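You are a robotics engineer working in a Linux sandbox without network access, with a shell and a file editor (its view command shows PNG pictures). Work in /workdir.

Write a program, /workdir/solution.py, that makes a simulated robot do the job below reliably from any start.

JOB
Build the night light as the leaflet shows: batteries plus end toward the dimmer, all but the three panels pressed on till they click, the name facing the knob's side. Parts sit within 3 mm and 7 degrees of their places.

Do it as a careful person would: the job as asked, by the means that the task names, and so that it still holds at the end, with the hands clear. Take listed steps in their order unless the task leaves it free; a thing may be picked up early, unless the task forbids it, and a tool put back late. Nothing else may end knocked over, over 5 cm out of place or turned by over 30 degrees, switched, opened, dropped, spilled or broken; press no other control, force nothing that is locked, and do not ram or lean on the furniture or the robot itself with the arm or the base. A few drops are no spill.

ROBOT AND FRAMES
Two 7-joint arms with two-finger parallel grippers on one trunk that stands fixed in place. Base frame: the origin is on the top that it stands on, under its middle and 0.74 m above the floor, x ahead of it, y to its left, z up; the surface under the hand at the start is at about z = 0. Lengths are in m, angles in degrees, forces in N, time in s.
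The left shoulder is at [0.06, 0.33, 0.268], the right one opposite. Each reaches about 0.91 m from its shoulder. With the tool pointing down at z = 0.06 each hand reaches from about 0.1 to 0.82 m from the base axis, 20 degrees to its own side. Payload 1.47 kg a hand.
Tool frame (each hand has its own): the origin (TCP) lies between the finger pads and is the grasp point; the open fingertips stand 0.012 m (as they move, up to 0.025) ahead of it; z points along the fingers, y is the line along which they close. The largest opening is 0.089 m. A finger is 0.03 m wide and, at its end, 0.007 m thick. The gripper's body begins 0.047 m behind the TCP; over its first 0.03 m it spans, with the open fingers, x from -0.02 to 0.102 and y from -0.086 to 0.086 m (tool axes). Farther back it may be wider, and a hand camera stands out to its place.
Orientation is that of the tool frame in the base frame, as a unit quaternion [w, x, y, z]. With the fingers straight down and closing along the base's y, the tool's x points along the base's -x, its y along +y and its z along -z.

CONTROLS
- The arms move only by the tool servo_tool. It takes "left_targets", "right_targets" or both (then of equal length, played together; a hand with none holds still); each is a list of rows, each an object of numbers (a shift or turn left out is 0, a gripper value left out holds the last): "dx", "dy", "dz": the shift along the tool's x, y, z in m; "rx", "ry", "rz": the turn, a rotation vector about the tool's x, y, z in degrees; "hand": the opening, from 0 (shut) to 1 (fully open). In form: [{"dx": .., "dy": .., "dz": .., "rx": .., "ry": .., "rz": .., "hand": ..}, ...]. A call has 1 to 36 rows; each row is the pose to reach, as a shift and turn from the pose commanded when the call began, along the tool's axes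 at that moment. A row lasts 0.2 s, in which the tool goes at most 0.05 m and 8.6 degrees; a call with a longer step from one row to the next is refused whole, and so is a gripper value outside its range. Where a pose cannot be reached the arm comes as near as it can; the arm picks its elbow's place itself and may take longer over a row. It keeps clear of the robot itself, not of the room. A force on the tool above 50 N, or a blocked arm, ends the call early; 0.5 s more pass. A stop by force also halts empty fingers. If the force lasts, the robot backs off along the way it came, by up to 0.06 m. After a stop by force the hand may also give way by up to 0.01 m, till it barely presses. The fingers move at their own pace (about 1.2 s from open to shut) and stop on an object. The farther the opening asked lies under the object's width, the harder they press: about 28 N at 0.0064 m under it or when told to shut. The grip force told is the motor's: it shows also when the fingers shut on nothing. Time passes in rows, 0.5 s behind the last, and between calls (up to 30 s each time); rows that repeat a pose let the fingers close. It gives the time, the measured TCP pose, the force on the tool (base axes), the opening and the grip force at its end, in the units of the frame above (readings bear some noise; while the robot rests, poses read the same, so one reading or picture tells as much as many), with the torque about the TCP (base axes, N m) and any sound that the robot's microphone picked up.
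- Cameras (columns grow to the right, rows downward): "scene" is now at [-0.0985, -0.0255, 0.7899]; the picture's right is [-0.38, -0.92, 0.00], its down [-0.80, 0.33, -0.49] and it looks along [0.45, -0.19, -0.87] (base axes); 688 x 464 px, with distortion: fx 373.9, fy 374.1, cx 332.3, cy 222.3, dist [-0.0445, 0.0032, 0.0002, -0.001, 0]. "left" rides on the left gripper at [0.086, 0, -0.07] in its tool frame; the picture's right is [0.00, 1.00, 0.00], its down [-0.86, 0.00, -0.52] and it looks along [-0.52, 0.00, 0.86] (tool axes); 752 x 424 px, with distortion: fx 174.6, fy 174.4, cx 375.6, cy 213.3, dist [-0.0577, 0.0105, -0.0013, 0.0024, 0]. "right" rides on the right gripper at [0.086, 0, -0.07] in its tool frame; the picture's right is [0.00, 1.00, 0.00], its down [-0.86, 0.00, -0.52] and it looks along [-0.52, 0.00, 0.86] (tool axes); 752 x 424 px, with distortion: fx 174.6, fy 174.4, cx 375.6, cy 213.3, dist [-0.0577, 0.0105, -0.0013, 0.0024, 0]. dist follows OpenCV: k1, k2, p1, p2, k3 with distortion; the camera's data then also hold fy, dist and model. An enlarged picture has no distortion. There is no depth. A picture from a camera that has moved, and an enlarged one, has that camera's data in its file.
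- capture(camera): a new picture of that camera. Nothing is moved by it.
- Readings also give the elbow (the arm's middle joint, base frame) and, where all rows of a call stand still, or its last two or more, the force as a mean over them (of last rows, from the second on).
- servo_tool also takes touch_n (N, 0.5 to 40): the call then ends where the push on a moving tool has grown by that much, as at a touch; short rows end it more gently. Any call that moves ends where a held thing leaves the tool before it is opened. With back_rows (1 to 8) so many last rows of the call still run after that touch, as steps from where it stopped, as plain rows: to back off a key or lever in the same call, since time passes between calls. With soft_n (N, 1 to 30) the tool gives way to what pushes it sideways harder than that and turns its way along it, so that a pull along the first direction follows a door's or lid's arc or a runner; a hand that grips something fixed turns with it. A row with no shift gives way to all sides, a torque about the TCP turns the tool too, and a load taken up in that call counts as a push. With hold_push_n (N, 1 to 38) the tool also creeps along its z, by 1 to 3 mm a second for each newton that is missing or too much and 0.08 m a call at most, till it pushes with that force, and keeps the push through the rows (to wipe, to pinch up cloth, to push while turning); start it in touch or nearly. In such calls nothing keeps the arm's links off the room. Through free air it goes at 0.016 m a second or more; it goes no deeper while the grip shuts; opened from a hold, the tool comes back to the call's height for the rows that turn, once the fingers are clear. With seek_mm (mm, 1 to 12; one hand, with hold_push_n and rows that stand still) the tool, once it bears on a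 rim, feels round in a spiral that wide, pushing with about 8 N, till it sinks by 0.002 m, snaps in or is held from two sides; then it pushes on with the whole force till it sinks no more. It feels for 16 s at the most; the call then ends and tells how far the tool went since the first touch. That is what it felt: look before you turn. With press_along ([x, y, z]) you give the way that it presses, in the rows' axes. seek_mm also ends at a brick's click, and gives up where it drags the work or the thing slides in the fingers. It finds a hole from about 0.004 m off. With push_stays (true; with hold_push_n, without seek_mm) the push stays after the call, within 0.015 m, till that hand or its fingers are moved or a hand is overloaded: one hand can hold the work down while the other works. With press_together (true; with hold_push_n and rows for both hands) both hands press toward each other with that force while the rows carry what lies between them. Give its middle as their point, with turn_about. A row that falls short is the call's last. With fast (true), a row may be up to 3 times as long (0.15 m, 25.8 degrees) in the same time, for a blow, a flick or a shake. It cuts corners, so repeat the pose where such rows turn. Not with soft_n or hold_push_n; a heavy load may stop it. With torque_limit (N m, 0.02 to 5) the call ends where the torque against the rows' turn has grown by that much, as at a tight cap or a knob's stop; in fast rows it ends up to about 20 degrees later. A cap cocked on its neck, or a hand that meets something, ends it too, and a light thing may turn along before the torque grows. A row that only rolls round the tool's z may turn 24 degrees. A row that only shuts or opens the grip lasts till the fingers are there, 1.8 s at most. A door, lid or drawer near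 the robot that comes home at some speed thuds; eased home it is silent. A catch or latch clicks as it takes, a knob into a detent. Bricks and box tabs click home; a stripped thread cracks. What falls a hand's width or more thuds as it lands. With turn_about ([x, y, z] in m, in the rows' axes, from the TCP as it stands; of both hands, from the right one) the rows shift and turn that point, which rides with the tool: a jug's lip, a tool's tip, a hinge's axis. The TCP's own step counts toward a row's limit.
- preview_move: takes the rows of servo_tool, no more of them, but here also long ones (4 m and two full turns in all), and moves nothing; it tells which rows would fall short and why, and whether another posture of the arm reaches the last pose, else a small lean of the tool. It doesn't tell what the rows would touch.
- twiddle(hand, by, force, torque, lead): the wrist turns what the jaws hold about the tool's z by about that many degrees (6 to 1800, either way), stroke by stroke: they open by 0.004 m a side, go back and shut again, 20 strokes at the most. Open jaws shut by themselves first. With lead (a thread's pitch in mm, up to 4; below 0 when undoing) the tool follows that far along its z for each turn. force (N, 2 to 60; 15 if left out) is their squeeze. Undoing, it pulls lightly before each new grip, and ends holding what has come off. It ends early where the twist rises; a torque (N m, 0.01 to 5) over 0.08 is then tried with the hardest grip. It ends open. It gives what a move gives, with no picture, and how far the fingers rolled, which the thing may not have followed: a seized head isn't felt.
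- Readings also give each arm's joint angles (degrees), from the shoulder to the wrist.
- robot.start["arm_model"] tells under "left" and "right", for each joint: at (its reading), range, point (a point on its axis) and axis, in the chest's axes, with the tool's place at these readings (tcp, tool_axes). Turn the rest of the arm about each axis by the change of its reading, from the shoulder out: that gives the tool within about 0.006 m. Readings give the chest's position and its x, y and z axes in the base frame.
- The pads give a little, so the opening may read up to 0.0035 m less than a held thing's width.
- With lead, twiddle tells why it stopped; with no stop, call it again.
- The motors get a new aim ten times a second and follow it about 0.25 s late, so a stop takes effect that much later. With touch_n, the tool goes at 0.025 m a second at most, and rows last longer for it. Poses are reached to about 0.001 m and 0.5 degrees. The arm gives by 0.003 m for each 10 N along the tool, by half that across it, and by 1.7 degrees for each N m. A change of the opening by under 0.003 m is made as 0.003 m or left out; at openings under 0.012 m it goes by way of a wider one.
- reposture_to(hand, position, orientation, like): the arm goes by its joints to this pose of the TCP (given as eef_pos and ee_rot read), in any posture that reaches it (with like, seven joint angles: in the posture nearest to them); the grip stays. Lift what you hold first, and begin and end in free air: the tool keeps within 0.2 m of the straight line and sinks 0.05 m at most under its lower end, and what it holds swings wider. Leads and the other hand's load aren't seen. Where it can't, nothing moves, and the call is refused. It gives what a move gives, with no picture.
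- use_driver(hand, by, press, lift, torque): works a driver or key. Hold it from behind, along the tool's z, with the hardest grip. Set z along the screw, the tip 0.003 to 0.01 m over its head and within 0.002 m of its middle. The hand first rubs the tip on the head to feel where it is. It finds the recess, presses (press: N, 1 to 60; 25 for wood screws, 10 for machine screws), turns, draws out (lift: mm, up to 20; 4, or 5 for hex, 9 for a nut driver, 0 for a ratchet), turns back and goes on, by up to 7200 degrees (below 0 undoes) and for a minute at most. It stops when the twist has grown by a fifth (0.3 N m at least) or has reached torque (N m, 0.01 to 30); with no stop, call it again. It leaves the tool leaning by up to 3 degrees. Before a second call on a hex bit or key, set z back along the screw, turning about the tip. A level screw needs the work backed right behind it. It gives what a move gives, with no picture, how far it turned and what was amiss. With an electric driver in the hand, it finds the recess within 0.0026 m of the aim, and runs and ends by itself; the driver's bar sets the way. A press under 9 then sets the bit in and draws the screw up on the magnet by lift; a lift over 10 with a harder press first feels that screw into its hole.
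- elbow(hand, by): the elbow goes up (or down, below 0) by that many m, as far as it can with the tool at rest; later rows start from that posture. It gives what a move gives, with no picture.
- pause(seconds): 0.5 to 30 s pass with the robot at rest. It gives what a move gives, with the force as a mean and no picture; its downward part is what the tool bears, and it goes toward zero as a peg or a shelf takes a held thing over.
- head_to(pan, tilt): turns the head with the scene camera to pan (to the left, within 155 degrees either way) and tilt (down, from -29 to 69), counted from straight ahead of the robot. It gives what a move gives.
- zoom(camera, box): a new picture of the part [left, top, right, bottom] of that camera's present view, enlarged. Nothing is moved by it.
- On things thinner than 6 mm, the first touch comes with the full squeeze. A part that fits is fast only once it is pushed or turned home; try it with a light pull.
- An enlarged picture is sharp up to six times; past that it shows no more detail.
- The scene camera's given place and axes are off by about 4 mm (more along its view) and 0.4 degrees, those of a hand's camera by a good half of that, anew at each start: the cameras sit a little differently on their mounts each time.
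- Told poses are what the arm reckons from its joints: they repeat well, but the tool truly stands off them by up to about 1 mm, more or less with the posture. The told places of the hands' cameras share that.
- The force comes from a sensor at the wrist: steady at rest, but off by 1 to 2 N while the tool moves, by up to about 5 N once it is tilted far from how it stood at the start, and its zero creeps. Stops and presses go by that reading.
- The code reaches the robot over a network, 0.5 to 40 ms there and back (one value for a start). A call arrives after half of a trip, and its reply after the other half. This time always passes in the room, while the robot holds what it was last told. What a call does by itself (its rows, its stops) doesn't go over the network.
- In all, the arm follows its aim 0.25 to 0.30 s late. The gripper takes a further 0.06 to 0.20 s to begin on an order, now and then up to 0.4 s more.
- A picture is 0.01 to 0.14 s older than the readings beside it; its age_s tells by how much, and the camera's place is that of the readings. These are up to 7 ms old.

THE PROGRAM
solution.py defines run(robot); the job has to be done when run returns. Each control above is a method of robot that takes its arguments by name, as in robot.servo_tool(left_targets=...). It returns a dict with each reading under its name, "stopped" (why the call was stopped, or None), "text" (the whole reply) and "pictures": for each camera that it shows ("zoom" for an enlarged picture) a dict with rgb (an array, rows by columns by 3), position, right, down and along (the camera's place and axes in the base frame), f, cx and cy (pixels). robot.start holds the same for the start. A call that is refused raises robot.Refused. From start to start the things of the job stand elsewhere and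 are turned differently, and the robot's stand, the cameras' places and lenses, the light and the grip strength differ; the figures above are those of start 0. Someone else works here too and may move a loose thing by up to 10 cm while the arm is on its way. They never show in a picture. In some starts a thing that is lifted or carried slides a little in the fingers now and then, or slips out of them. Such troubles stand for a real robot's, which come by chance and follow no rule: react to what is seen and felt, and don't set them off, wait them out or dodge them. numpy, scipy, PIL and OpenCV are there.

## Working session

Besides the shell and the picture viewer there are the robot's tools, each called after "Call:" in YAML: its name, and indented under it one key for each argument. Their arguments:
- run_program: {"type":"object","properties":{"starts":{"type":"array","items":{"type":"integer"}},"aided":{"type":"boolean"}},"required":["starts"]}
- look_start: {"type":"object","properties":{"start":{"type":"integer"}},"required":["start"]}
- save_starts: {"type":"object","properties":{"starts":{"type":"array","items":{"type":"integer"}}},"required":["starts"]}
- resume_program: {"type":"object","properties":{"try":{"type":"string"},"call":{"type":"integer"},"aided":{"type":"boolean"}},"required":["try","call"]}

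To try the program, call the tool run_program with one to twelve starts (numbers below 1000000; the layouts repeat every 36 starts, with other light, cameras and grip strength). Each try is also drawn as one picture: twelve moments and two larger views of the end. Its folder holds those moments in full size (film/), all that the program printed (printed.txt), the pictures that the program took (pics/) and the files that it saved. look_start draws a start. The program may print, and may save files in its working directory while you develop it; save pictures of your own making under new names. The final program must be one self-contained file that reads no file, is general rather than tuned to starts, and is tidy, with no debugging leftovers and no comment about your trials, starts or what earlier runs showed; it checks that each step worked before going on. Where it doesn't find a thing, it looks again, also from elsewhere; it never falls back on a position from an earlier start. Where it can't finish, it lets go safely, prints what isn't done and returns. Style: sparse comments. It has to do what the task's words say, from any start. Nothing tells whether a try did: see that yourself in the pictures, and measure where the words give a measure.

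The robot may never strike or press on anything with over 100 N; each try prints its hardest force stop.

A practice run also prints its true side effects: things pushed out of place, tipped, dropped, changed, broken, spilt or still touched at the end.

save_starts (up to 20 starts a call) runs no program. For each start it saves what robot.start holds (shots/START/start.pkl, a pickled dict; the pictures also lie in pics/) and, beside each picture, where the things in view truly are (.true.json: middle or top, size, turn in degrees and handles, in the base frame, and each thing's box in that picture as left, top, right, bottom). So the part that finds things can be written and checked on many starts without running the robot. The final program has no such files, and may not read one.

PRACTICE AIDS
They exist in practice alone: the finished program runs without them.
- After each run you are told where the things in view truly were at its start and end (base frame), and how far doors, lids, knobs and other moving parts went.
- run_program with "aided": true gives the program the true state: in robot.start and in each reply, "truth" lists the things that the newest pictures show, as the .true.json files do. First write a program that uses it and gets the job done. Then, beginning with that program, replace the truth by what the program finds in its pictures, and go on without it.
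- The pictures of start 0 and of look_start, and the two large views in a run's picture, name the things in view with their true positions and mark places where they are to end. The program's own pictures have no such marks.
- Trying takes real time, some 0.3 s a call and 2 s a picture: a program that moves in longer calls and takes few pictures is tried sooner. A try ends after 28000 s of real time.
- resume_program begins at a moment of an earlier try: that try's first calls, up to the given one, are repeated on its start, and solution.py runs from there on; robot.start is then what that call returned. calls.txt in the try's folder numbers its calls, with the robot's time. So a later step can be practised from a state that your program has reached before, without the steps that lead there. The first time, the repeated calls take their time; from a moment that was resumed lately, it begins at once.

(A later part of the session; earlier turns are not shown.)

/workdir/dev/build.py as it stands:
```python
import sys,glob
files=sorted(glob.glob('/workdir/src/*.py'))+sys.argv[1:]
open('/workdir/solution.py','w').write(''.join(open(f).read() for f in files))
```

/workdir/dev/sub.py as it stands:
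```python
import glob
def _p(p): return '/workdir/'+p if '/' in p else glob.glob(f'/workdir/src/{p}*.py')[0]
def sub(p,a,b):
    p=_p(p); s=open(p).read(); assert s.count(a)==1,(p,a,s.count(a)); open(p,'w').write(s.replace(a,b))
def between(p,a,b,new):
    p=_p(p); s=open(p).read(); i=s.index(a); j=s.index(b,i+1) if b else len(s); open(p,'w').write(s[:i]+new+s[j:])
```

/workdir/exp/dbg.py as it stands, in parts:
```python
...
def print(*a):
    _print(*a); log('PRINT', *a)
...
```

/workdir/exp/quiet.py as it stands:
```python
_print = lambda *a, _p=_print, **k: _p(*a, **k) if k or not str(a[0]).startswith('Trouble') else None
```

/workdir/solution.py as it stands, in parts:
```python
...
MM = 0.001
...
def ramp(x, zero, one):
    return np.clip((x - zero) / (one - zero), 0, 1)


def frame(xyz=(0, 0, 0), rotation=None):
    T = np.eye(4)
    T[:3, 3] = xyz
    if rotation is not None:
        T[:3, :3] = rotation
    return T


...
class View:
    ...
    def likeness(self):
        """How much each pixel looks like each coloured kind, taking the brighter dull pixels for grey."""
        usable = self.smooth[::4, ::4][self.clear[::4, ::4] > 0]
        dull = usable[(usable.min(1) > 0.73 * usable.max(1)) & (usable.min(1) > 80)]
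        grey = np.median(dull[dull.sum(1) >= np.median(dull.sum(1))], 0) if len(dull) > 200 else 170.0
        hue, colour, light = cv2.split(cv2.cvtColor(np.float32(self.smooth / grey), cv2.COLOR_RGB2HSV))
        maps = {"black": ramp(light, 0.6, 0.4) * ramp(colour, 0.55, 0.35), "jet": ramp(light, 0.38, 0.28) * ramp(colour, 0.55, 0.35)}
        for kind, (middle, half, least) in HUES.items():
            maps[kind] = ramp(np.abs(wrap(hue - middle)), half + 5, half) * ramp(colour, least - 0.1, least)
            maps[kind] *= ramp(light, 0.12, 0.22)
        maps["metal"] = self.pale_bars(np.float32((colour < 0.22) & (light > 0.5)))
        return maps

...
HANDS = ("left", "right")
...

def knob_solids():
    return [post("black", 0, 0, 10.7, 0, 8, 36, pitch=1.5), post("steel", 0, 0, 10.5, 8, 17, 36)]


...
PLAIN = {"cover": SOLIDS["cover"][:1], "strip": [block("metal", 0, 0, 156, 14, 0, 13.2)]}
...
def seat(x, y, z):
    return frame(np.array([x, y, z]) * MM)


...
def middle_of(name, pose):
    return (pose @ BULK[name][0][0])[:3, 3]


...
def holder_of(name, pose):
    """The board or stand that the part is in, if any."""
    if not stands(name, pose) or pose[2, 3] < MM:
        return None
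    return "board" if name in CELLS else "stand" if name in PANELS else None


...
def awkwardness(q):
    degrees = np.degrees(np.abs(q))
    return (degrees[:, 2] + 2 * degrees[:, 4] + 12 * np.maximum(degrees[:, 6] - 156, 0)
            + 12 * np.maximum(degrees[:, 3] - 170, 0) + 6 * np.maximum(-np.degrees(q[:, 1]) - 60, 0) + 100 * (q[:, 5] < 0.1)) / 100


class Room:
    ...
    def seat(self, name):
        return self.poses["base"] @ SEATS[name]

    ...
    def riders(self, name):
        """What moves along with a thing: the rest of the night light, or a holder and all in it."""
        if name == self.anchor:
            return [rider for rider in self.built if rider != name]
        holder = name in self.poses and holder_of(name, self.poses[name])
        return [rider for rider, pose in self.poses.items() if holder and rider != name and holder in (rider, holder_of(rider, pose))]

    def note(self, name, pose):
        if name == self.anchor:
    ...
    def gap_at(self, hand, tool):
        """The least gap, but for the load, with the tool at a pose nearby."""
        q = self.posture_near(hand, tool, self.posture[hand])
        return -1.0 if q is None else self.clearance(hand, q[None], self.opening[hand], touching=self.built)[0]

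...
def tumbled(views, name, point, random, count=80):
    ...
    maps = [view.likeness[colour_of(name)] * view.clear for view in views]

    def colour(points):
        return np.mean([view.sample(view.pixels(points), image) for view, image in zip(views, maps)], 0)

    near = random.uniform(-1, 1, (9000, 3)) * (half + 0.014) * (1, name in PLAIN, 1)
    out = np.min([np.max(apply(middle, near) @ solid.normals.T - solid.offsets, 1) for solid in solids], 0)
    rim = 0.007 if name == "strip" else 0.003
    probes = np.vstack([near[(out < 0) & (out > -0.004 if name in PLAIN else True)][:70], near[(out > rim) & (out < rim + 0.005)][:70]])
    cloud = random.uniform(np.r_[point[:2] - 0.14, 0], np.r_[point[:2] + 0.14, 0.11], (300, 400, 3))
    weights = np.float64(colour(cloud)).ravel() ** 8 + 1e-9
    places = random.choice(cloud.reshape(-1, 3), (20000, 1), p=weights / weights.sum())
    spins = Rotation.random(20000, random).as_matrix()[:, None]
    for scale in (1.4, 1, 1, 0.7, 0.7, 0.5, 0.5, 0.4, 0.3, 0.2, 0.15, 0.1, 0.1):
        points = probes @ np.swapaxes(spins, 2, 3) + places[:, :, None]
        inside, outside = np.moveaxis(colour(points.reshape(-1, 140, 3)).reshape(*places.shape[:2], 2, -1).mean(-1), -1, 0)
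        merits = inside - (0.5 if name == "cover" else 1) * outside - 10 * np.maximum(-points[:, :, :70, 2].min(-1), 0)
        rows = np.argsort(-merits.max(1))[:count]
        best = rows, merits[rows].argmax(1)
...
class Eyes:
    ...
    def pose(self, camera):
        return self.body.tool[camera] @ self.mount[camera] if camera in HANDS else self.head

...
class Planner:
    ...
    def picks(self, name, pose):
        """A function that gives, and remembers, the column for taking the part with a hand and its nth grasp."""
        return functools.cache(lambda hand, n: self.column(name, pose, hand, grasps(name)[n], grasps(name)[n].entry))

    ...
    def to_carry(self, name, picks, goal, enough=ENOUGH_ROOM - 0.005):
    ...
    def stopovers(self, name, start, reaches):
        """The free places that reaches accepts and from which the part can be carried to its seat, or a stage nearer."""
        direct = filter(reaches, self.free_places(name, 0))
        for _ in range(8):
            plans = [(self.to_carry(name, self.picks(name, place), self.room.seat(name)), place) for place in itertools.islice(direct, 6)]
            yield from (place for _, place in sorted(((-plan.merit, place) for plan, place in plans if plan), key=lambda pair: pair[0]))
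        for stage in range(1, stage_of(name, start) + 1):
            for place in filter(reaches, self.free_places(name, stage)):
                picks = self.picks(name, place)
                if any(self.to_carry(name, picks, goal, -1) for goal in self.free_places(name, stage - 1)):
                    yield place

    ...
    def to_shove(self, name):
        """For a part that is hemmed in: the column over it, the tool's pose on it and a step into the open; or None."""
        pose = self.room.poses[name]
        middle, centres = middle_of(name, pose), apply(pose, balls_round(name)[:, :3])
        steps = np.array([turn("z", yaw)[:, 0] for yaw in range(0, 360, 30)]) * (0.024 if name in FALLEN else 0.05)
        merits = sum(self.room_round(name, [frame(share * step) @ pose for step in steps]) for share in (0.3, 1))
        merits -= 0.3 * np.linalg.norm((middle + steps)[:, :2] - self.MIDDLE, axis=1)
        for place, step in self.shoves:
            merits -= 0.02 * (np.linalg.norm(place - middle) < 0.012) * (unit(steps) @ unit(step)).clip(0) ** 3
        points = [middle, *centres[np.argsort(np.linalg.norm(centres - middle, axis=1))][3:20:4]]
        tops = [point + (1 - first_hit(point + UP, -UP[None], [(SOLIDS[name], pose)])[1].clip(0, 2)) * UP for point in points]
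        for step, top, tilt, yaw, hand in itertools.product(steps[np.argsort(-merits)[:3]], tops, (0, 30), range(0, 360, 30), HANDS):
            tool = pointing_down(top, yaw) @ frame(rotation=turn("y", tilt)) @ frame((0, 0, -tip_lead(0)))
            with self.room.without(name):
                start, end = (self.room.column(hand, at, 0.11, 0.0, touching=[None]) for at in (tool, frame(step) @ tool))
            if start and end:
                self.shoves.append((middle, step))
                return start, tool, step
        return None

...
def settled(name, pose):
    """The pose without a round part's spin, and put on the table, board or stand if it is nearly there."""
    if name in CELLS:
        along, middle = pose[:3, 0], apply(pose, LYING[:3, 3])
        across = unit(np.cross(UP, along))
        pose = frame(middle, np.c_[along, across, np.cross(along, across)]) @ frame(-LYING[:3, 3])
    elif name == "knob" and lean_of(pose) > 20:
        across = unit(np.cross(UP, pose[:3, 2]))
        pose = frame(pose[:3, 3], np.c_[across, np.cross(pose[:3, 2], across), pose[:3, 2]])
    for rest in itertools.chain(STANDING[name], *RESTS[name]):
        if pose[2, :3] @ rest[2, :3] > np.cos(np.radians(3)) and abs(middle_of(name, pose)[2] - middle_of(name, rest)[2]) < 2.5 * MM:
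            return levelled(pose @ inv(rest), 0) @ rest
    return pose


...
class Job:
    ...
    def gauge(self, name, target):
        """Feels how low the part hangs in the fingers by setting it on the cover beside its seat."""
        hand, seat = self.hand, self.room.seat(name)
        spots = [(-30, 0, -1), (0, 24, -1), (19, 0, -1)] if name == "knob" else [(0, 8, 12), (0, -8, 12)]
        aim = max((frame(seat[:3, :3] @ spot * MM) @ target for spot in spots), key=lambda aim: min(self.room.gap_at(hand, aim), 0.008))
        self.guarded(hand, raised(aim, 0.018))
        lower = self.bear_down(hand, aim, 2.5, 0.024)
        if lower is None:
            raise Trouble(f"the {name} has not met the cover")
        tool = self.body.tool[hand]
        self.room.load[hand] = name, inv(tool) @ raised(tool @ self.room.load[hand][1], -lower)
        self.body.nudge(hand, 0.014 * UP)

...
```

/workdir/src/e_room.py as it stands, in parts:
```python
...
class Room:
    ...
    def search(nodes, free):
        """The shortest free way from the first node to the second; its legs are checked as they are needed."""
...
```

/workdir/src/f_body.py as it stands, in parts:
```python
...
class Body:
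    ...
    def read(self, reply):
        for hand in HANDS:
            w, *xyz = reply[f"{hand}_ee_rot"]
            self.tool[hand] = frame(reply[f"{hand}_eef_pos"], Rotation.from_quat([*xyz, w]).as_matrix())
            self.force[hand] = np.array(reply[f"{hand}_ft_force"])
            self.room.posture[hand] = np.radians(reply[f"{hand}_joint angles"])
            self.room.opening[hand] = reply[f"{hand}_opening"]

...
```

```bash
cd /workdir/dev; cat > /tmp/e10.py <<'E'
from sub import *
sub('b_solids','''        maps = {"black": ramp(light, 0.6, 0.4) * ramp(colour, 0.55, 0.35), "jet": ramp(light, 0.38, 0.28) * ramp(colour, 0.55, 0.35)}
''','''        greyish = ramp(colour, 0.55, 0.35)
        maps = {"black": ramp(light, 0.6, 0.4) * greyish, "jet": ramp(light, 0.38, 0.28) * greyish}
''')
sub('e_room','''    return (degrees[:, 2] + 2 * degrees[:, 4] + 12 * np.maximum(degrees[:, 6] - 156, 0)
            + 12 * np.maximum(degrees[:, 3] - 170, 0) + 6 * np.maximum(-np.degrees(q[:, 1]) - 60, 0) + 100 * (q[:, 5] < 0.1)) / 100
''','''    near_limits = (12 * np.maximum(degrees[:, 6] - 156, 0) + 12 * np.maximum(degrees[:, 3] - 170, 0)
                   + 6 * np.maximum(-np.degrees(q[:, 1]) - 60, 0))
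    return (degrees[:, 2] + 2 * degrees[:, 4] + near_limits + 100 * (q[:, 5] < 0.1)) / 100
''')
sub('e_room','''        return [rider for rider, pose in self.poses.items() if holder and rider != name and holder in (rider, holder_of(rider, pose))]
''','''        return [rider for rider, pose in self.poses.items()
                if holder and rider != name and holder in (rider, holder_of(rider, pose))]
''')
sub('g_search','''    probes = np.vstack([near[(out < 0) & (out > -0.004 if name in PLAIN else True)][:70], near[(out > rim) & (out < rim + 0.005)][:70]])
''','''    probes = np.vstack([near[(out < 0) & (out > -0.004 if name in PLAIN else True)][:70],
                        near[(out > rim) & (out < rim + 0.005)][:70]])
''')
sub('i_plans','''            plans = [(self.to_carry(name, self.picks(name, place), self.room.seat(name)), place) for place in itertools.islice(direct, 6)]
            yield from (place for _, place in sorted(((-plan.merit, place) for plan, place in plans if plan), key=lambda pair: pair[0]))
''','''            plans = [(self.to_carry(name, self.picks(name, place), self.room.seat(name)), place)
                     for place in itertools.islice(direct, 6)]
            plans = sorted((pair for pair in plans if pair[0]), key=lambda pair: -pair[0].merit)
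            yield from (place for _, place in plans)
''')
sub('i_plans','''        for step, top, tilt, yaw, hand in itertools.product(steps[np.argsort(-merits)[:3]], tops, (0, 30), range(0, 360, 30), HANDS):
''','''        steps = steps[np.argsort(-merits)[:3]]
        for step, top, tilt, yaw, hand in itertools.product(steps, tops, (0, 30), range(0, 360, 30), HANDS):
''')
sub('j_finder','''        if pose[2, :3] @ rest[2, :3] > np.cos(np.radians(3)) and abs(middle_of(name, pose)[2] - middle_of(name, rest)[2]) < 2.5 * MM:
''','''        height = middle_of(name, pose)[2] - middle_of(name, rest)[2]
        if pose[2, :3] @ rest[2, :3] > np.cos(np.radians(3)) and abs(height) < 2.5 * MM:
''')
sub('k_job','''        aim = max((frame(seat[:3, :3] @ spot * MM) @ target for spot in spots), key=lambda aim: min(self.room.gap_at(hand, aim), 0.008))
''','''        aims = [frame(seat[:3, :3] @ spot * MM) @ target for spot in spots]
        aim = max(aims, key=lambda aim: min(self.room.gap_at(hand, aim), 0.008))
''')
E
PYTHONPATH=. python3 /tmp/e10.py; cd ..; python3 dev/build.py exp/dbg.py exp/quiet.py; cd dev; OMP_NUM_THREADS=1 python3 mock.py 0 12 3 10| cut -c1-200; cd ..; python3 dev/final.py; grep -n "log\b\|report\|print(" solution.py | cut -c1-150; cp -r src /tmp/src_035; cp solution.py /tmp/final_035.py
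```

```text
 0 fi:l18 se:l18 st:l20 co:r12 kn:l14 st:r16 mo:r20 na:r18 | 8 gap 10 calls 228 10s
12 fi:l18 se:l15 st:l16 co:r2/t15 aside130/130,66,v0.8 kn:r8/t30 st:r12/t15 mo:r19 na:r14 | 8 gap 8 calls 228 27s
 3 fi:r3/t12 se:r19 st:r4/t15 co:l19 kn:r14 st:r19 mo:r19 na:r19 | 8 gap 8 calls 227 13s
10 fi:l15 se:l17 st:l20 co:r12/t15 down0 co:r11/t15 aside130/130,66,v0.8 kn:r9/t30 st:l12/t30 mo:r16 na:r13 | 8 gap 7 calls 260 38s
unused top ['run']
unused methods []
unused attrs set()
2283 lines; longest [126, 126, 127, 127, 127, 128, 129, 129] over 130: 0
258:        light = np.log(self.smooth.sum(2) + 60)
1214:        light = cv2.GaussianBlur(np.log(view.sample(pixels, view.smooth).sum(-1) + 60), (0, 0), 1.0)
1564:def shows_print(views, pose):
1690:            right = (sight < 0) == (name != "name" or shows_print(squarest, pose))
2190:            print(f"The {name} is pressed fully down, but no click was heard.")
2258:                print(f"Trouble: {trouble}.")
2281:            print(f"Trouble: {trouble}.")
2283:    print(f"Not done: {', '.join(undone)}." if undone else "The night light is built.")
```

Call:
run_program:
  starts: [200,201,202,203,204,205,206,207,208,209,210,211]

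```text
start 200: the program ran to its end; ended at 1350 s after 973 calls; force stops 0; side effects: none; picture: runs/035_start200/film.png
truly, at the start (base frame, m): night light base middle [0.411, -0.155, 0.026], turned 125.0 degrees; yellow moon panel middle [0.428, -0.426, 0.046], turned -80.0 degrees; blue name panel middle [0.445, -0.519, 0.06], turned -80.0 degrees; pink star panel middle [0.415, -0.352, 0.046], turned -80.0 degrees; battery middle [0.165, 0.047, 0.013], turned -111.0 degrees; battery middle [0.212, 0.029, 0.013], turned -111.0 degrees; white light strip middle [0.164, -0.216, 0.007], turned 109.0 degrees; wooden cover middle [0.23, -0.459, 0.018], turned 24.0 degrees; dimmer knob middle [0.379, 0.091, 0.009], turned 158.0 degrees; panel stand middle [0.432, -0.445, 0.009], turned -80.0 degrees; leaflet middle [0.627, -0.213, 0.133], turned -85.0 degrees; battery board middle [0.187, 0.038, 0.005], turned -111.0 degrees; pillar candle middle [0.65, -0.75, 0.055], turned -83.0 degrees
truly, at the end (base frame, m): night light base middle [0.41, -0.155, 0.026], turned 125.0 degrees; yellow moon panel middle [0.44, -0.213, 0.073], turned 126.0 degrees; blue name panel middle [0.4, -0.162, 0.087], turned 126.0 degrees; pink star panel middle [0.364, -0.108, 0.073], turned 126.0 degrees; battery middle [0.454, -0.197, 0.024], turned 125.0 degrees; battery middle [0.418, -0.147, 0.024], turned 125.0 degrees; white light strip middle [0.4, -0.162, 0.024], turned -55.0 degrees; wooden cover middle [0.41, -0.155, 0.026], turned 126.0 degrees; dimmer knob middle [0.38, -0.093, 0.053], turned 169.0 degrees
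Trouble: stopped in row 4 (left hand): the held thing left the tool; the commanded pose is now the measured one.
Trouble: the strip is not seen well from near.
Trouble: the strip is not seen well from near.
Trouble: the strip is not seen well from near.
Trouble: stopped (left hand): the held thing left the tool; the commanded pose is now the measured one.
Trouble: the cover is not seen well from near.
Trouble: the cover lies differently.
Trouble: stopped in row 4 (right hand): the held thing left the tool; the commanded pose is now the measured one.
Trouble: stopped (right hand): the held thing left the tool; the commanded pose is now the measured one.
Trouble: stopped in row 1 (right hand): the held thing left the tool; the commanded pose is now the measured one.
The night light is built.

start 201: the program ran to its end; ended at 635 s after 539 calls; force stops 0; side effects: none; picture: runs/035_start201/film.png
truly, at the start (base frame, m): night light base middle [0.263, -0.172, 0.026], turned -178.0 degrees; yellow moon panel middle [0.401, -0.437, 0.046], turned -92.0 degrees; blue name panel middle [0.397, -0.532, 0.06], turned -92.0 degrees; pink star panel middle [0.404, -0.362, 0.046], turned -92.0 degrees; battery middle [0.335, -0.032, 0.013], turned -61.0 degrees; battery middle [0.379, -0.008, 0.013], turned -61.0 degrees; white light strip middle [0.178, 0.181, 0.007], turned 137.0 degrees; wooden cover middle [0.243, -0.395, 0.018], turned -134.0 degrees; dimmer knob middle [0.202, 0.074, 0.009], turned -123.0 degrees; panel stand middle [0.4, -0.457, 0.009], turned -92.0 degrees; battery board middle [0.356, -0.02, 0.005], turned -61.0 degrees; leaflet middle [0.608, -0.202, 0.133], turned -99.0 degrees; pillar candle middle [0.65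, -0.75, 0.055], turned -83.0 degrees
truly, at the end (base frame, m): night light base middle [0.261, -0.173, 0.026], turned -178.0 degrees; yellow moon panel middle [0.325, -0.183, 0.073], turned -178.0 degrees; blue name panel middle [0.262, -0.186, 0.087], turned -178.0 degrees; pink star panel middle [0.198, -0.188, 0.073], turned -178.0 degrees; battery middle [0.321, -0.159, 0.024], turned -178.0 degrees; battery middle [0.259, -0.162, 0.024], turned -178.0 degrees; white light strip middle [0.262, -0.186, 0.024], turned 2.0 degrees; wooden cover middle [0.261, -0.173, 0.026], turned -178.0 degrees; dimmer knob middle [0.193, -0.164, 0.053], turned -149.0 degrees
The night light is built.

start 202: the program ran to its end; ended at 739 s after 634 calls; force stops 0; side effects: none; picture: runs/035_start202/film.png
truly, at the start (base frame, m): night light base middle [0.257, -0.136, 0.026], turned 125.0 degrees; yellow moon panel middle [0.411, -0.255, 0.046], turned -95.0 degrees; blue name panel middle [0.403, -0.349, 0.06], turned -95.0 degrees; pink star panel middle [0.417, -0.18, 0.046], turned -95.0 degrees; battery middle [0.197, 0.038, 0.013], turned -60.0 degrees; battery middle [0.24, 0.063, 0.013], turned -60.0 degrees; white light strip middle [0.36, 0.069, 0.007], turned -68.0 degrees; wooden cover middle [0.213, -0.415, 0.018], turned 39.0 degrees; dimmer knob middle [0.258, 0.266, 0.009], turned -65.0 degrees; panel stand middle [0.409, -0.274, 0.009], turned -95.0 degrees; leaflet middle [0.599, -0.142, 0.133], turned -97.0 degrees; battery board middle [0.217, 0.05, 0.005], turned -60.0 degrees
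truly, at the end (base frame, m): night light base middle [0.256, -0.135, 0.026], turned 125.0 degrees; yellow moon panel middle [0.281, -0.195, 0.073], turned 125.0 degrees; blue name panel middle [0.245, -0.142, 0.087], turned 124.0 degrees; pink star panel middle [0.209, -0.09, 0.073], turned 125.0 degrees; battery middle [0.299, -0.178, 0.025], turned 125.0 degrees; battery middle [0.263, -0.127, 0.025], turned 124.0 degrees; white light strip middle [0.245, -0.143, 0.024], turned -55.0 degrees; wooden cover middle [0.256, -0.135, 0.026], turned 125.0 degrees; dimmer knob middle [0.226, -0.073, 0.053], turned -1.0 degrees
Trouble: the cover is not seen well from near.
Trouble: the cover lies differently.
Trouble: the right hand met something.
The night light is built.

start 203: the program ran to its end; ended at 703 s after 590 calls; force stops 0; side effects: none; picture: runs/035_start203/film.png
truly, at the start (base frame, m): night light base middle [0.255, -0.207, 0.026], turned 160.0 degrees; yellow moon panel middle [0.467, -0.195, 0.046], turned -45.0 degrees; blue name panel middle [0.534, -0.262, 0.06], turned -45.0 degrees; pink star panel middle [0.414, -0.142, 0.046], turned -45.0 degrees; battery middle [0.14, 0.056, 0.013], turned -62.0 degrees; battery middle [0.184, 0.08, 0.013], turned -62.0 degrees; white light strip middle [0.141, 0.255, 0.007], turned 66.0 degrees; wooden cover middle [0.371, -0.399, 0.018], turned 73.0 degrees; dimmer knob middle [0.146, -0.068, 0.009], turned -80.0 degrees; leaflet middle [0.455, 0.039, 0.133], turned -43.0 degrees; battery board middle [0.161, 0.067, 0.005], turned -62.0 degrees; panel stand middle [0.481, -0.209, 0.009], turned -45.0 degrees
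truly, at the end (base frame, m): night light base middle [0.254, -0.207, 0.026], turned 160.0 degrees; yellow moon panel middle [0.309, -0.241, 0.073], turned 160.0 degrees; blue name panel middle [0.25, -0.219, 0.087], turned 160.0 degrees; pink star panel middle [0.19, -0.197, 0.073], turned -20.0 degrees; battery middle [0.256, -0.196, 0.024], turned 160.0 degrees; white light strip middle [0.25, -0.219, 0.024], turned 160.0 degrees; wooden cover middle [0.254, -0.207, 0.026], turned 160.0 degrees; dimmer knob middle [0.194, -0.173, 0.053], turned -70.0 degrees
Trouble: stopped in row 4 (left hand): the held thing left the tool; the commanded pose is now the measured one.
The night light is built.

start 204: the program ran to its end; ended at 911 s after 757 calls; force stops 0; side effects: none; picture: runs/035_start204/film.png
truly, at the start (base frame, m): night light base middle [0.265, -0.146, 0.026], turned 104.0 degrees; yellow moon panel middle [0.438, -0.426, 0.046], turned -108.0 degrees; blue name panel middle [0.409, -0.517, 0.06], turned -108.0 degrees; pink star panel middle [0.461, -0.355, 0.046], turned -108.0 degrees; battery middle [0.25, 0.022, 0.013], turned -95.0 degrees; battery middle [0.3, 0.018, 0.013], turned -95.0 degrees; white light strip middle [0.399, -0.075, 0.007], turned 78.0 degrees; wooden cover middle [0.19, -0.393, 0.018], turned -82.0 degrees; dimmer knob middle [0.372, 0.035, 0.009], turned 131.0 degrees; battery board middle [0.274, 0.02, 0.005], turned -95.0 degrees; panel stand middle [0.432, -0.445, 0.009], turned -108.0 degrees; leaflet middle [0.625, -0.275, 0.133], turned -88.0 degrees
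truly, at the end (base frame, m): night light base middle [0.265, -0.148, 0.026], turned 104.0 degrees; yellow moon panel middle [0.268, -0.214, 0.073], turned 104.0 degrees; blue name panel middle [0.252, -0.152, 0.087], turned 104.0 degrees; pink star panel middle [0.237, -0.089, 0.073], turned -75.0 degrees; battery middle [0.275, -0.143, 0.025], turned 104.0 degrees; battery middle [0.29, -0.203, 0.024], turned 104.0 degrees; white light strip middle [0.252, -0.151, 0.024], turned -76.0 degrees; wooden cover middle [0.265, -0.148, 0.026], turned 104.0 degrees; dimmer knob middle [0.259, -0.079, 0.053], turned 119.0 degrees
Trouble: stopped (right hand): the held thing left the tool; the commanded pose is now the measured one.
Trouble: stopped in row 1 (left hand): the held thing left the tool; the commanded pose is now the measured one.
The night light is built.

start 205: the program ran to its end; ended at 599 s after 518 calls; force stops 0; side effects: none; picture: runs/035_start205/film.png
truly, at the start (base frame, m): night light base middle [0.251, 0.092, 0.026], turned -6.0 degrees; yellow moon panel middle [0.388, -0.084, 0.046], turned -85.0 degrees; blue name panel middle [0.396, -0.178, 0.06], turned -85.0 degrees; pink star panel middle [0.382, -0.009, 0.046], turned -85.0 degrees; battery middle [0.297, 0.341, 0.013], turned -130.0 degrees; battery middle [0.336, 0.309, 0.013], turned -130.0 degrees; white light strip middle [0.382, 0.492, 0.007], turned -94.0 degrees; wooden cover middle [0.189, -0.1, 0.018], turned -53.0 degrees; dimmer knob middle [0.389, 0.172, 0.009], turned -74.0 degrees; leaflet middle [0.575, 0.095, 0.133], turned -86.0 degrees; panel stand middle [0.39, -0.104, 0.009], turned -85.0 degrees; battery board middle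 [0.316, 0.326, 0.005], turned -130.0 degrees; stock carton middle [0.65, 0.69, 0.04], turned -97.0 degrees
truly, at the end (base frame, m): night light base middle [0.249, 0.091, 0.026], turned -6.0 degrees; yellow moon panel middle [0.187, 0.111, 0.073], turned -6.0 degrees; blue name panel middle [0.25, 0.104, 0.087], turned -6.0 degrees; pink star panel middle [0.314, 0.098, 0.073], turned -6.0 degrees; battery middle [0.25, 0.08, 0.025], turned -6.0 degrees; battery middle [0.188, 0.087, 0.025], turned -6.0 degrees; white light strip middle [0.25, 0.104, 0.024], turned 174.0 degrees; wooden cover middle [0.249, 0.091, 0.026], turned -6.0 degrees; dimmer knob middle [0.315, 0.073, 0.053], turned -51.0 degrees
The night light is built.

start 206: the program ran to its end; ended at 793 s after 651 calls; force stops 0; side effects: none; picture: runs/035_start206/film.png
truly, at the start (base frame, m): night light base middle [0.347, 0.063, 0.026], turned 45.0 degrees; yellow moon panel middle [0.391, -0.219, 0.046], turned -111.0 degrees; blue name panel middle [0.358, -0.308, 0.06], turned -111.0 degrees; pink star panel middle [0.418, -0.149, 0.046], turned -111.0 degrees; battery middle [0.341, 0.228, 0.013], turned -96.0 degrees; battery middle [0.39, 0.222, 0.013], turned -96.0 degrees; white light strip middle [0.275, 0.353, 0.007], turned 164.0 degrees; wooden cover middle [0.173, -0.114, 0.018], turned -104.0 degrees; dimmer knob middle [0.154, 0.142, 0.009], turned -88.0 degrees; battery board middle [0.364, 0.225, 0.005], turned -96.0 degrees; leaflet middle [0.605, 0.077, 0.133], turned -87.0 degrees; panel stand middle [0.384, -0.237, 0.009], turned -111.0 degrees
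truly, at the end (base frame, m): night light base middle [0.346, 0.063, 0.026], turned 45.0 degrees; yellow moon panel middle [0.292, 0.028, 0.073], turned 45.0 degrees; blue name panel middle [0.337, 0.072, 0.087], turned 45.0 degrees; pink star panel middle [0.383, 0.117, 0.073], turned 46.0 degrees; battery middle [0.356, 0.057, 0.024], turned 44.0 degrees; battery middle [0.311, 0.013, 0.024], turned 45.0 degrees; white light strip middle [0.337, 0.072, 0.024], turned 45.0 degrees; wooden cover middle [0.346, 0.063, 0.026], turned 45.0 degrees; dimmer knob middle [0.403, 0.103, 0.053], turned -38.0 degrees
Trouble: stopped (left hand): the held thing left the tool; the commanded pose is now the measured one.
Trouble: stopped (left hand): the held thing left the tool; the commanded pose is now the measured one.
The night light is built.

start 207: the program ran to its end; ended at 517 s after 364 calls; force stops 0; side effects: none; picture: runs/035_start207/film.png
truly, at the start (base frame, m): night light base middle [0.247, -0.062, 0.026], turned 77.0 degrees; yellow moon panel middle [0.471, -0.206, 0.046], turned -84.0 degrees; blue name panel middle [0.48, -0.3, 0.06], turned -84.0 degrees; pink star panel middle [0.464, -0.131, 0.046], turned -84.0 degrees; battery middle [0.114, 0.121, 0.013], turned -76.0 degrees; battery middle [0.162, 0.133, 0.013], turned -76.0 degrees; white light strip middle [0.392, 0.267, 0.007], turned 42.0 degrees; wooden cover middle [0.24, -0.252, 0.018], turned -6.0 degrees; dimmer knob middle [0.188, 0.361, 0.009], turned 169.0 degrees; leaflet middle [0.605, 0.138, 0.133], turned -87.0 degrees; panel stand middle [0.473, -0.225, 0.009], turned -84.0 degrees; battery board middle [0.137, 0.127, 0.005], turned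 -76.0 degrees; stock carton middle [0.65, 0.59, 0.04], turned -97.0 degrees
truly, at the end (base frame, m): night light base middle [0.247, -0.062, 0.026], turned 77.0 degrees; yellow moon panel middle [0.471, -0.206, 0.046], turned -84.0 degrees; blue name panel middle [0.48, -0.3, 0.06], turned -84.0 degrees; pink star panel middle [0.464, -0.131, 0.046], turned -84.0 degrees; battery middle [0.114, 0.121, 0.013], turned -76.0 degrees; battery middle [0.062, 0.019, 0.007], turned 68.0 degrees; white light strip middle [0.392, 0.267, 0.007], turned 42.0 degrees; wooden cover middle [0.24, -0.252, 0.018], turned -6.0 degrees; dimmer knob middle [0.188, 0.361, 0.009], turned 169.0 degrees
Trouble: stopped (right hand): the held thing left the tool; the commanded pose is now the measured one.
Trouble: stopped (right hand): the held thing left the tool; the commanded pose is now the measured one.
Trouble: stopped (left hand): the held thing left the tool; the commanded pose is now the measured one.
Trouble: the first battery is not where it seemed to be.
Trouble: no hand can take the first battery.
Trouble: no hand can take the first battery.
Trouble: no hand can take the first battery.
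Trouble: no hand can take the first battery.
Trouble: no hand can take the first battery.
Trouble: no hand can take the first battery.
Trouble: no hand can take the first battery.
Trouble: no hand can take the first battery.
Trouble: no hand can take the first battery.
Trouble: no hand can take the first battery.
Not done: first battery, second battery, strip, cover, knob, star, moon, name.

start 208: the program ran to its end; ended at 656 s after 554 calls; force stops 0; side effects: none; picture: runs/035_start208/film.png
truly, at the start (base frame, m): night light base middle [0.39, -0.152, 0.026], turned -65.0 degrees; yellow moon panel middle [0.389, -0.413, 0.046], turned -81.0 degrees; blue name panel middle [0.405, -0.507, 0.06], turned -81.0 degrees; pink star panel middle [0.377, -0.339, 0.046], turned -81.0 degrees; battery middle [0.256, 0.065, 0.013], turned -74.0 degrees; battery middle [0.304, 0.079, 0.013], turned -74.0 degrees; white light strip middle [0.464, 0.058, 0.007], turned 103.0 degrees; wooden cover middle [0.17, -0.178, 0.018], turned -34.0 degrees; dimmer knob middle [0.179, 0.023, 0.009], turned 53.0 degrees; leaflet middle [0.601, -0.263, 0.133], turned -85.0 degrees; panel stand middle [0.392, -0.433, 0.009], turned -81.0 degrees; battery board middle [0.279, 0.072, 0.005], turned -74.0 degrees
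truly, at the end (base frame, m): night light base middle [0.389, -0.152, 0.026], turned -65.0 degrees; yellow moon panel middle [0.373, -0.088, 0.073], turned -65.0 degrees; blue name panel middle [0.401, -0.147, 0.087], turned -65.0 degrees; pink star panel middle [0.427, -0.204, 0.073], turned -65.0 degrees; battery middle [0.38, -0.158, 0.024], turned -65.0 degrees; battery middle [0.354, -0.102, 0.024], turned -65.0 degrees; white light strip middle [0.401, -0.146, 0.024], turned 115.0 degrees; wooden cover middle [0.389, -0.152, 0.026], turned -65.0 degrees; dimmer knob middle [0.407, -0.218, 0.053], turned 10.0 degrees
Trouble: the knob is not seen well from near.
Trouble: the knob lies differently.
The night light is built.

start 209: the program ran to its end; ended at 685 s after 559 calls; force stops 0; side effects: none; picture: runs/035_start209/film.png
truly, at the start (base frame, m): night light base middle [0.32, -0.172, 0.026], turned 169.0 degrees; yellow moon panel middle [0.397, -0.403, 0.046], turned -93.0 degrees; blue name panel middle [0.392, -0.497, 0.06], turned -93.0 degrees; pink star panel middle [0.4, -0.328, 0.046], turned -93.0 degrees; battery middle [0.245, 0.013, 0.013], turned -69.0 degrees; battery middle [0.291, 0.03, 0.013], turned -69.0 degrees; white light strip middle [0.385, 0.168, 0.007], turned -11.0 degrees; wooden cover middle [0.144, -0.489, 0.018], turned 156.0 degrees; dimmer knob middle [0.23, 0.196, 0.009], turned 175.0 degrees; battery board middle [0.267, 0.021, 0.005], turned -69.0 degrees; leaflet middle [0.604, -0.139, 0.133], turned -99.0 degrees; panel stand middle [0.396, -0.423, 0.009], turned -93.0 degrees; stock carton middle [0.65, 0.39, 0.04], turned -97.0 degrees
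truly, at the end (base frame, m): night light base middle [0.319, -0.173, 0.026], turned 168.0 degrees; yellow moon panel middle [0.378, -0.198, 0.073], turned 169.0 degrees; blue name panel middle [0.316, -0.186, 0.087], turned 168.0 degrees; pink star panel middle [0.254, -0.173, 0.073], turned 169.0 degrees; battery middle [0.319, -0.162, 0.025], turned 169.0 degrees; battery middle [0.38, -0.174, 0.025], turned 169.0 degrees; white light strip middle [0.316, -0.185, 0.024], turned -12.0 degrees; wooden cover middle [0.319, -0.173, 0.026], turned 168.0 degrees; dimmer knob middle [0.254, -0.148, 0.053], turned 166.0 degrees
Trouble: the strip is not seen well from near.
Trouble: the strip lies differently.
The night light is built.

start 210: the program ran to its end; ended at 620 s after 536 calls; force stops 0; side effects: none; picture: runs/035_start210/film.png
truly, at the start (base frame, m): night light base middle [0.399, 0.013, 0.026], turned 86.0 degrees; yellow moon panel middle [0.44, -0.263, 0.046], turned -79.0 degrees; blue name panel middle [0.458, -0.356, 0.06], turned -79.0 degrees; pink star panel middle [0.425, -0.189, 0.046], turned -79.0 degrees; battery middle [0.128, -0.011, 0.013], turned -58.0 degrees; battery middle [0.171, 0.015, 0.013], turned -58.0 degrees; white light strip middle [0.469, 0.211, 0.007], turned -140.0 degrees; wooden cover middle [0.14, -0.168, 0.018], turned 144.0 degrees; dimmer knob middle [0.152, 0.104, 0.009], turned -89.0 degrees; leaflet middle [0.635, -0.156, 0.133], turned -91.0 degrees; panel stand middle [0.443, -0.283, 0.009], turned -79.0 degrees; battery board middle [0.149, 0.001, 0.005], turned -58.0 degrees
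truly, at the end (base frame, m): night light base middle [0.399, 0.012, 0.026], turned 85.0 degrees; yellow moon panel middle [0.381, -0.051, 0.073], turned 86.0 degrees; blue name panel middle [0.386, 0.013, 0.087], turned 85.0 degrees; pink star panel middle [0.391, 0.077, 0.073], turned 85.0 degrees; white light strip middle [0.386, 0.013, 0.024], turned -95.0 degrees; wooden cover middle [0.399, 0.012, 0.026], turned 85.0 degrees; dimmer knob middle [0.415, 0.079, 0.053], turned -93.0 degrees
The night light is built.

start 211: the program ran to its end; ended at 709 s after 610 calls; force stops 0; side effects: none; picture: runs/035_start211/film.png
truly, at the start (base frame, m): night light base middle [0.268, -0.123, 0.026], turned -92.0 degrees; yellow moon panel middle [0.335, -0.386, 0.046], turned -114.0 degrees; blue name panel middle [0.296, -0.473, 0.06], turned -114.0 degrees; pink star panel middle [0.366, -0.318, 0.046], turned -114.0 degrees; battery middle [0.215, 0.075, 0.013], turned -104.0 degrees; battery middle [0.263, 0.063, 0.013], turned -104.0 degrees; white light strip middle [0.275, 0.203, 0.007], turned -33.0 degrees; wooden cover middle [0.119, -0.107, 0.018], turned -85.0 degrees; dimmer knob middle [0.396, 0.067, 0.009], turned 123.0 degrees; leaflet middle [0.585, -0.147, 0.133], turned -90.0 degrees; panel stand middle [0.327, -0.404, 0.009], turned -114.0 degrees; battery board middle [0.238, 0.069, 0.005], turned -104.0 degrees; stock carton middle [0.6, 0.44, 0.04], turned -97.0 degrees
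truly, at the end (base frame, m): night light base middle [0.267, -0.122, 0.026], turned -91.0 degrees; yellow moon panel middle [0.282, -0.059, 0.073], turned 89.0 degrees; blue name panel middle [0.281, -0.122, 0.087], turned -91.0 degrees; pink star panel middle [0.279, -0.187, 0.073], turned -91.0 degrees; battery middle [0.256, -0.124, 0.024], turned -92.0 degrees; white light strip middle [0.28, -0.123, 0.024], turned -91.0 degrees; wooden cover middle [0.267, -0.122, 0.026], turned -91.0 degrees; dimmer knob middle [0.255, -0.19, 0.053], turned 124.0 degrees
Trouble: the cover is not seen well from near.
Trouble: the cover lies differently.
The night light is built.
```

```bash
cd /workdir; cmp solution.py /tmp/final_035.py && echo same; ls runs/035_start207 runs/035_start207/film; cat runs/035_start207/printed.txt | tail -5; grep -n "stopped\|left the" runs/035_start207/calls.txt | cut -c1-200 | head; head -5 runs/035_start207/calls.txt | cut -c1-200
```

```text
same
runs/035_start207:
calls.txt
film
film.png
pics
printed.txt
solution.py

runs/035_start207/film:
00_0s.png
01_27s.png
02_63s.png
03_91s.png
04_115s.png
05_146s.png
06_209s.png
07_254s.png
08_312s.png
09_367s.png
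10_471s.png
11_517s.png
Trouble: no hand can take the first battery.
Trouble: no hand can take the first battery.
Trouble: no hand can take the first battery.
Trouble: no hand can take the first battery.
Not done: first battery, second battery, strip, cover, knob, star, moon, name.
1 6.0 s reposture_to
2 8.4 s reposture_to
3 10.6 s reposture_to
4 12.7 s reposture_to
5 13.7 s pause
```

View /workdir/runs/035_start207/film.png

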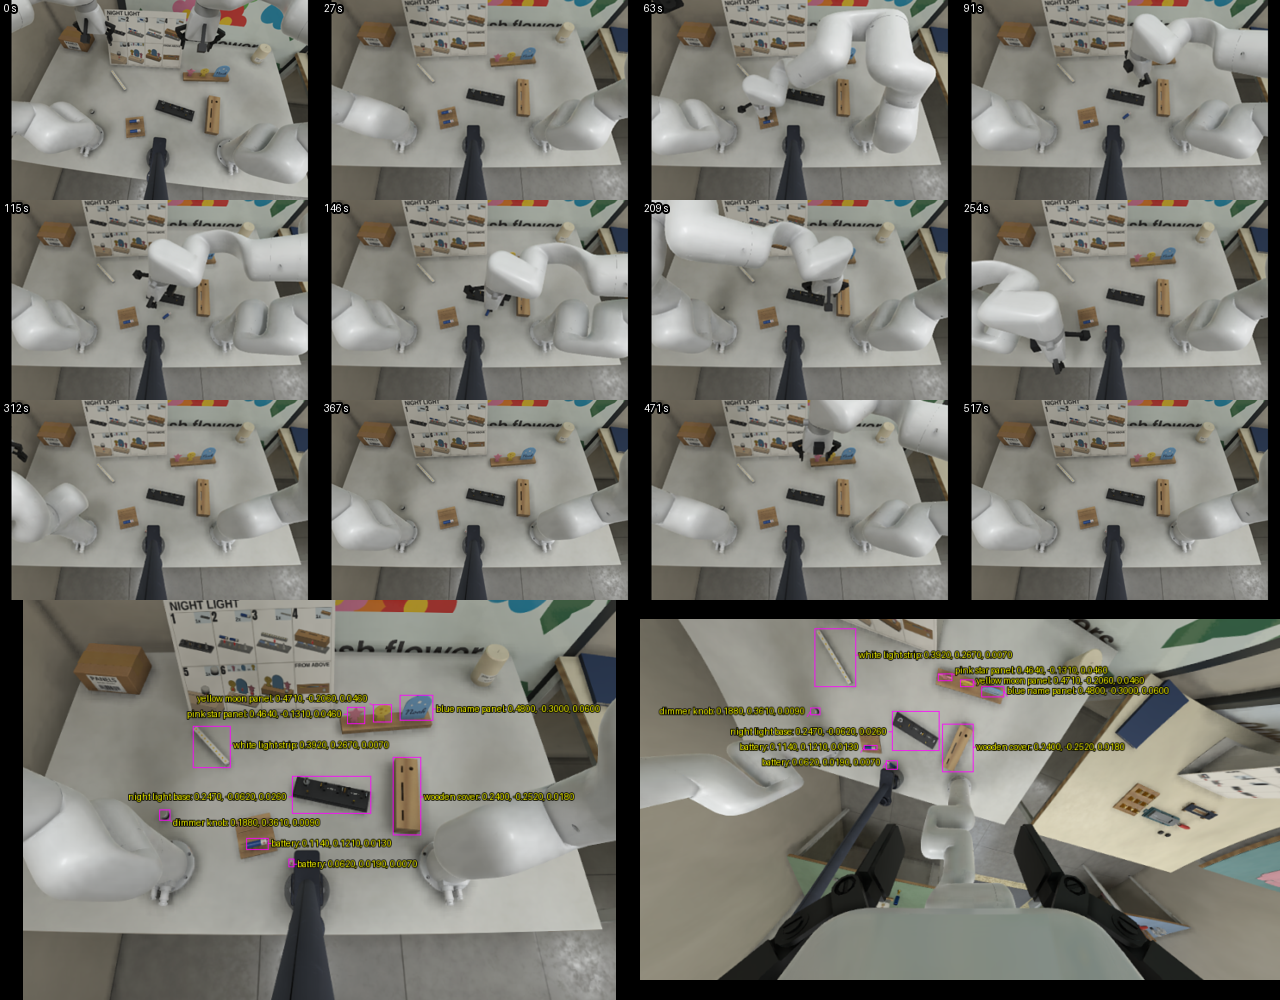

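```bash
cd /workdir; cat > dev/drops.py <<'E'
import glob,re,sys,collections
cnt=collections.Counter()
for f in sorted(glob.glob('/workdir/runs/0[2-9]*/log.txt')):
    run=f.split('/')[-2]
    if run[:3] in ('027','029','032'): continue
    L=open(f).read().splitlines(); name=None
    for i,l in enumerate(L):
        m=re.search(r'\] plan (first|second|\w+)',l)
        if m: name=m[1]
        if 'STOPPED' in l and 'left the' in l:
            cnt[name]+=1
            if name in sys.argv[1:]:
                nxt=next((x for x in L[i:] if re.search(r'(made|stock) '+name,x)),'')
                print(run,name,l.split()[2],l[l.rfind('{'):].replace('array',''),'->',re.sub(r'err.*','',nxt.split('] ',1)[-1]))
print(cnt)
E
python3 dev/drops.py first second; grep -c . runs/035_start207/calls.txt; sed -n 36,60p runs/035_start207/calls.txt | tr '\n' ';'
```

```text
033_start119 first reposture_to {'right': ([ 0.28, -0.19,  0.16])} ->   made first battery [ 298.9 -189.5   12.8] 137.8 
Counter({'star': 8, 'cover': 5, 'name': 3, 'strip': 3, 'knob': 2, 'first': 1})
364
36 57.8 s servo_tool;37 58.8 s pause;38 58.8 s zoom;39 60.1 s servo_tool;40 61.0 s servo_tool;41 62.0 s servo_tool;42 63.3 s servo_tool;43 64.5 s servo_tool;44 65.8 s servo_tool;45 66.8 s pause;46 66.9 s zoom;47 68.1 s reposture_to;48 70.6 s reposture_to;49 72.3 s reposture_to;50 74.3 s pause;51 75.1 s reposture_to;52 77.9 s reposture_to;53 80.7 s reposture_to;54 82.9 s servo_tool;55 83.9 s pause;56 83.9 s zoom;57 84.7 s reposture_to;58 87.6 s reposture_to;59 90.5 s reposture_to;60 91.6 s pause;
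```

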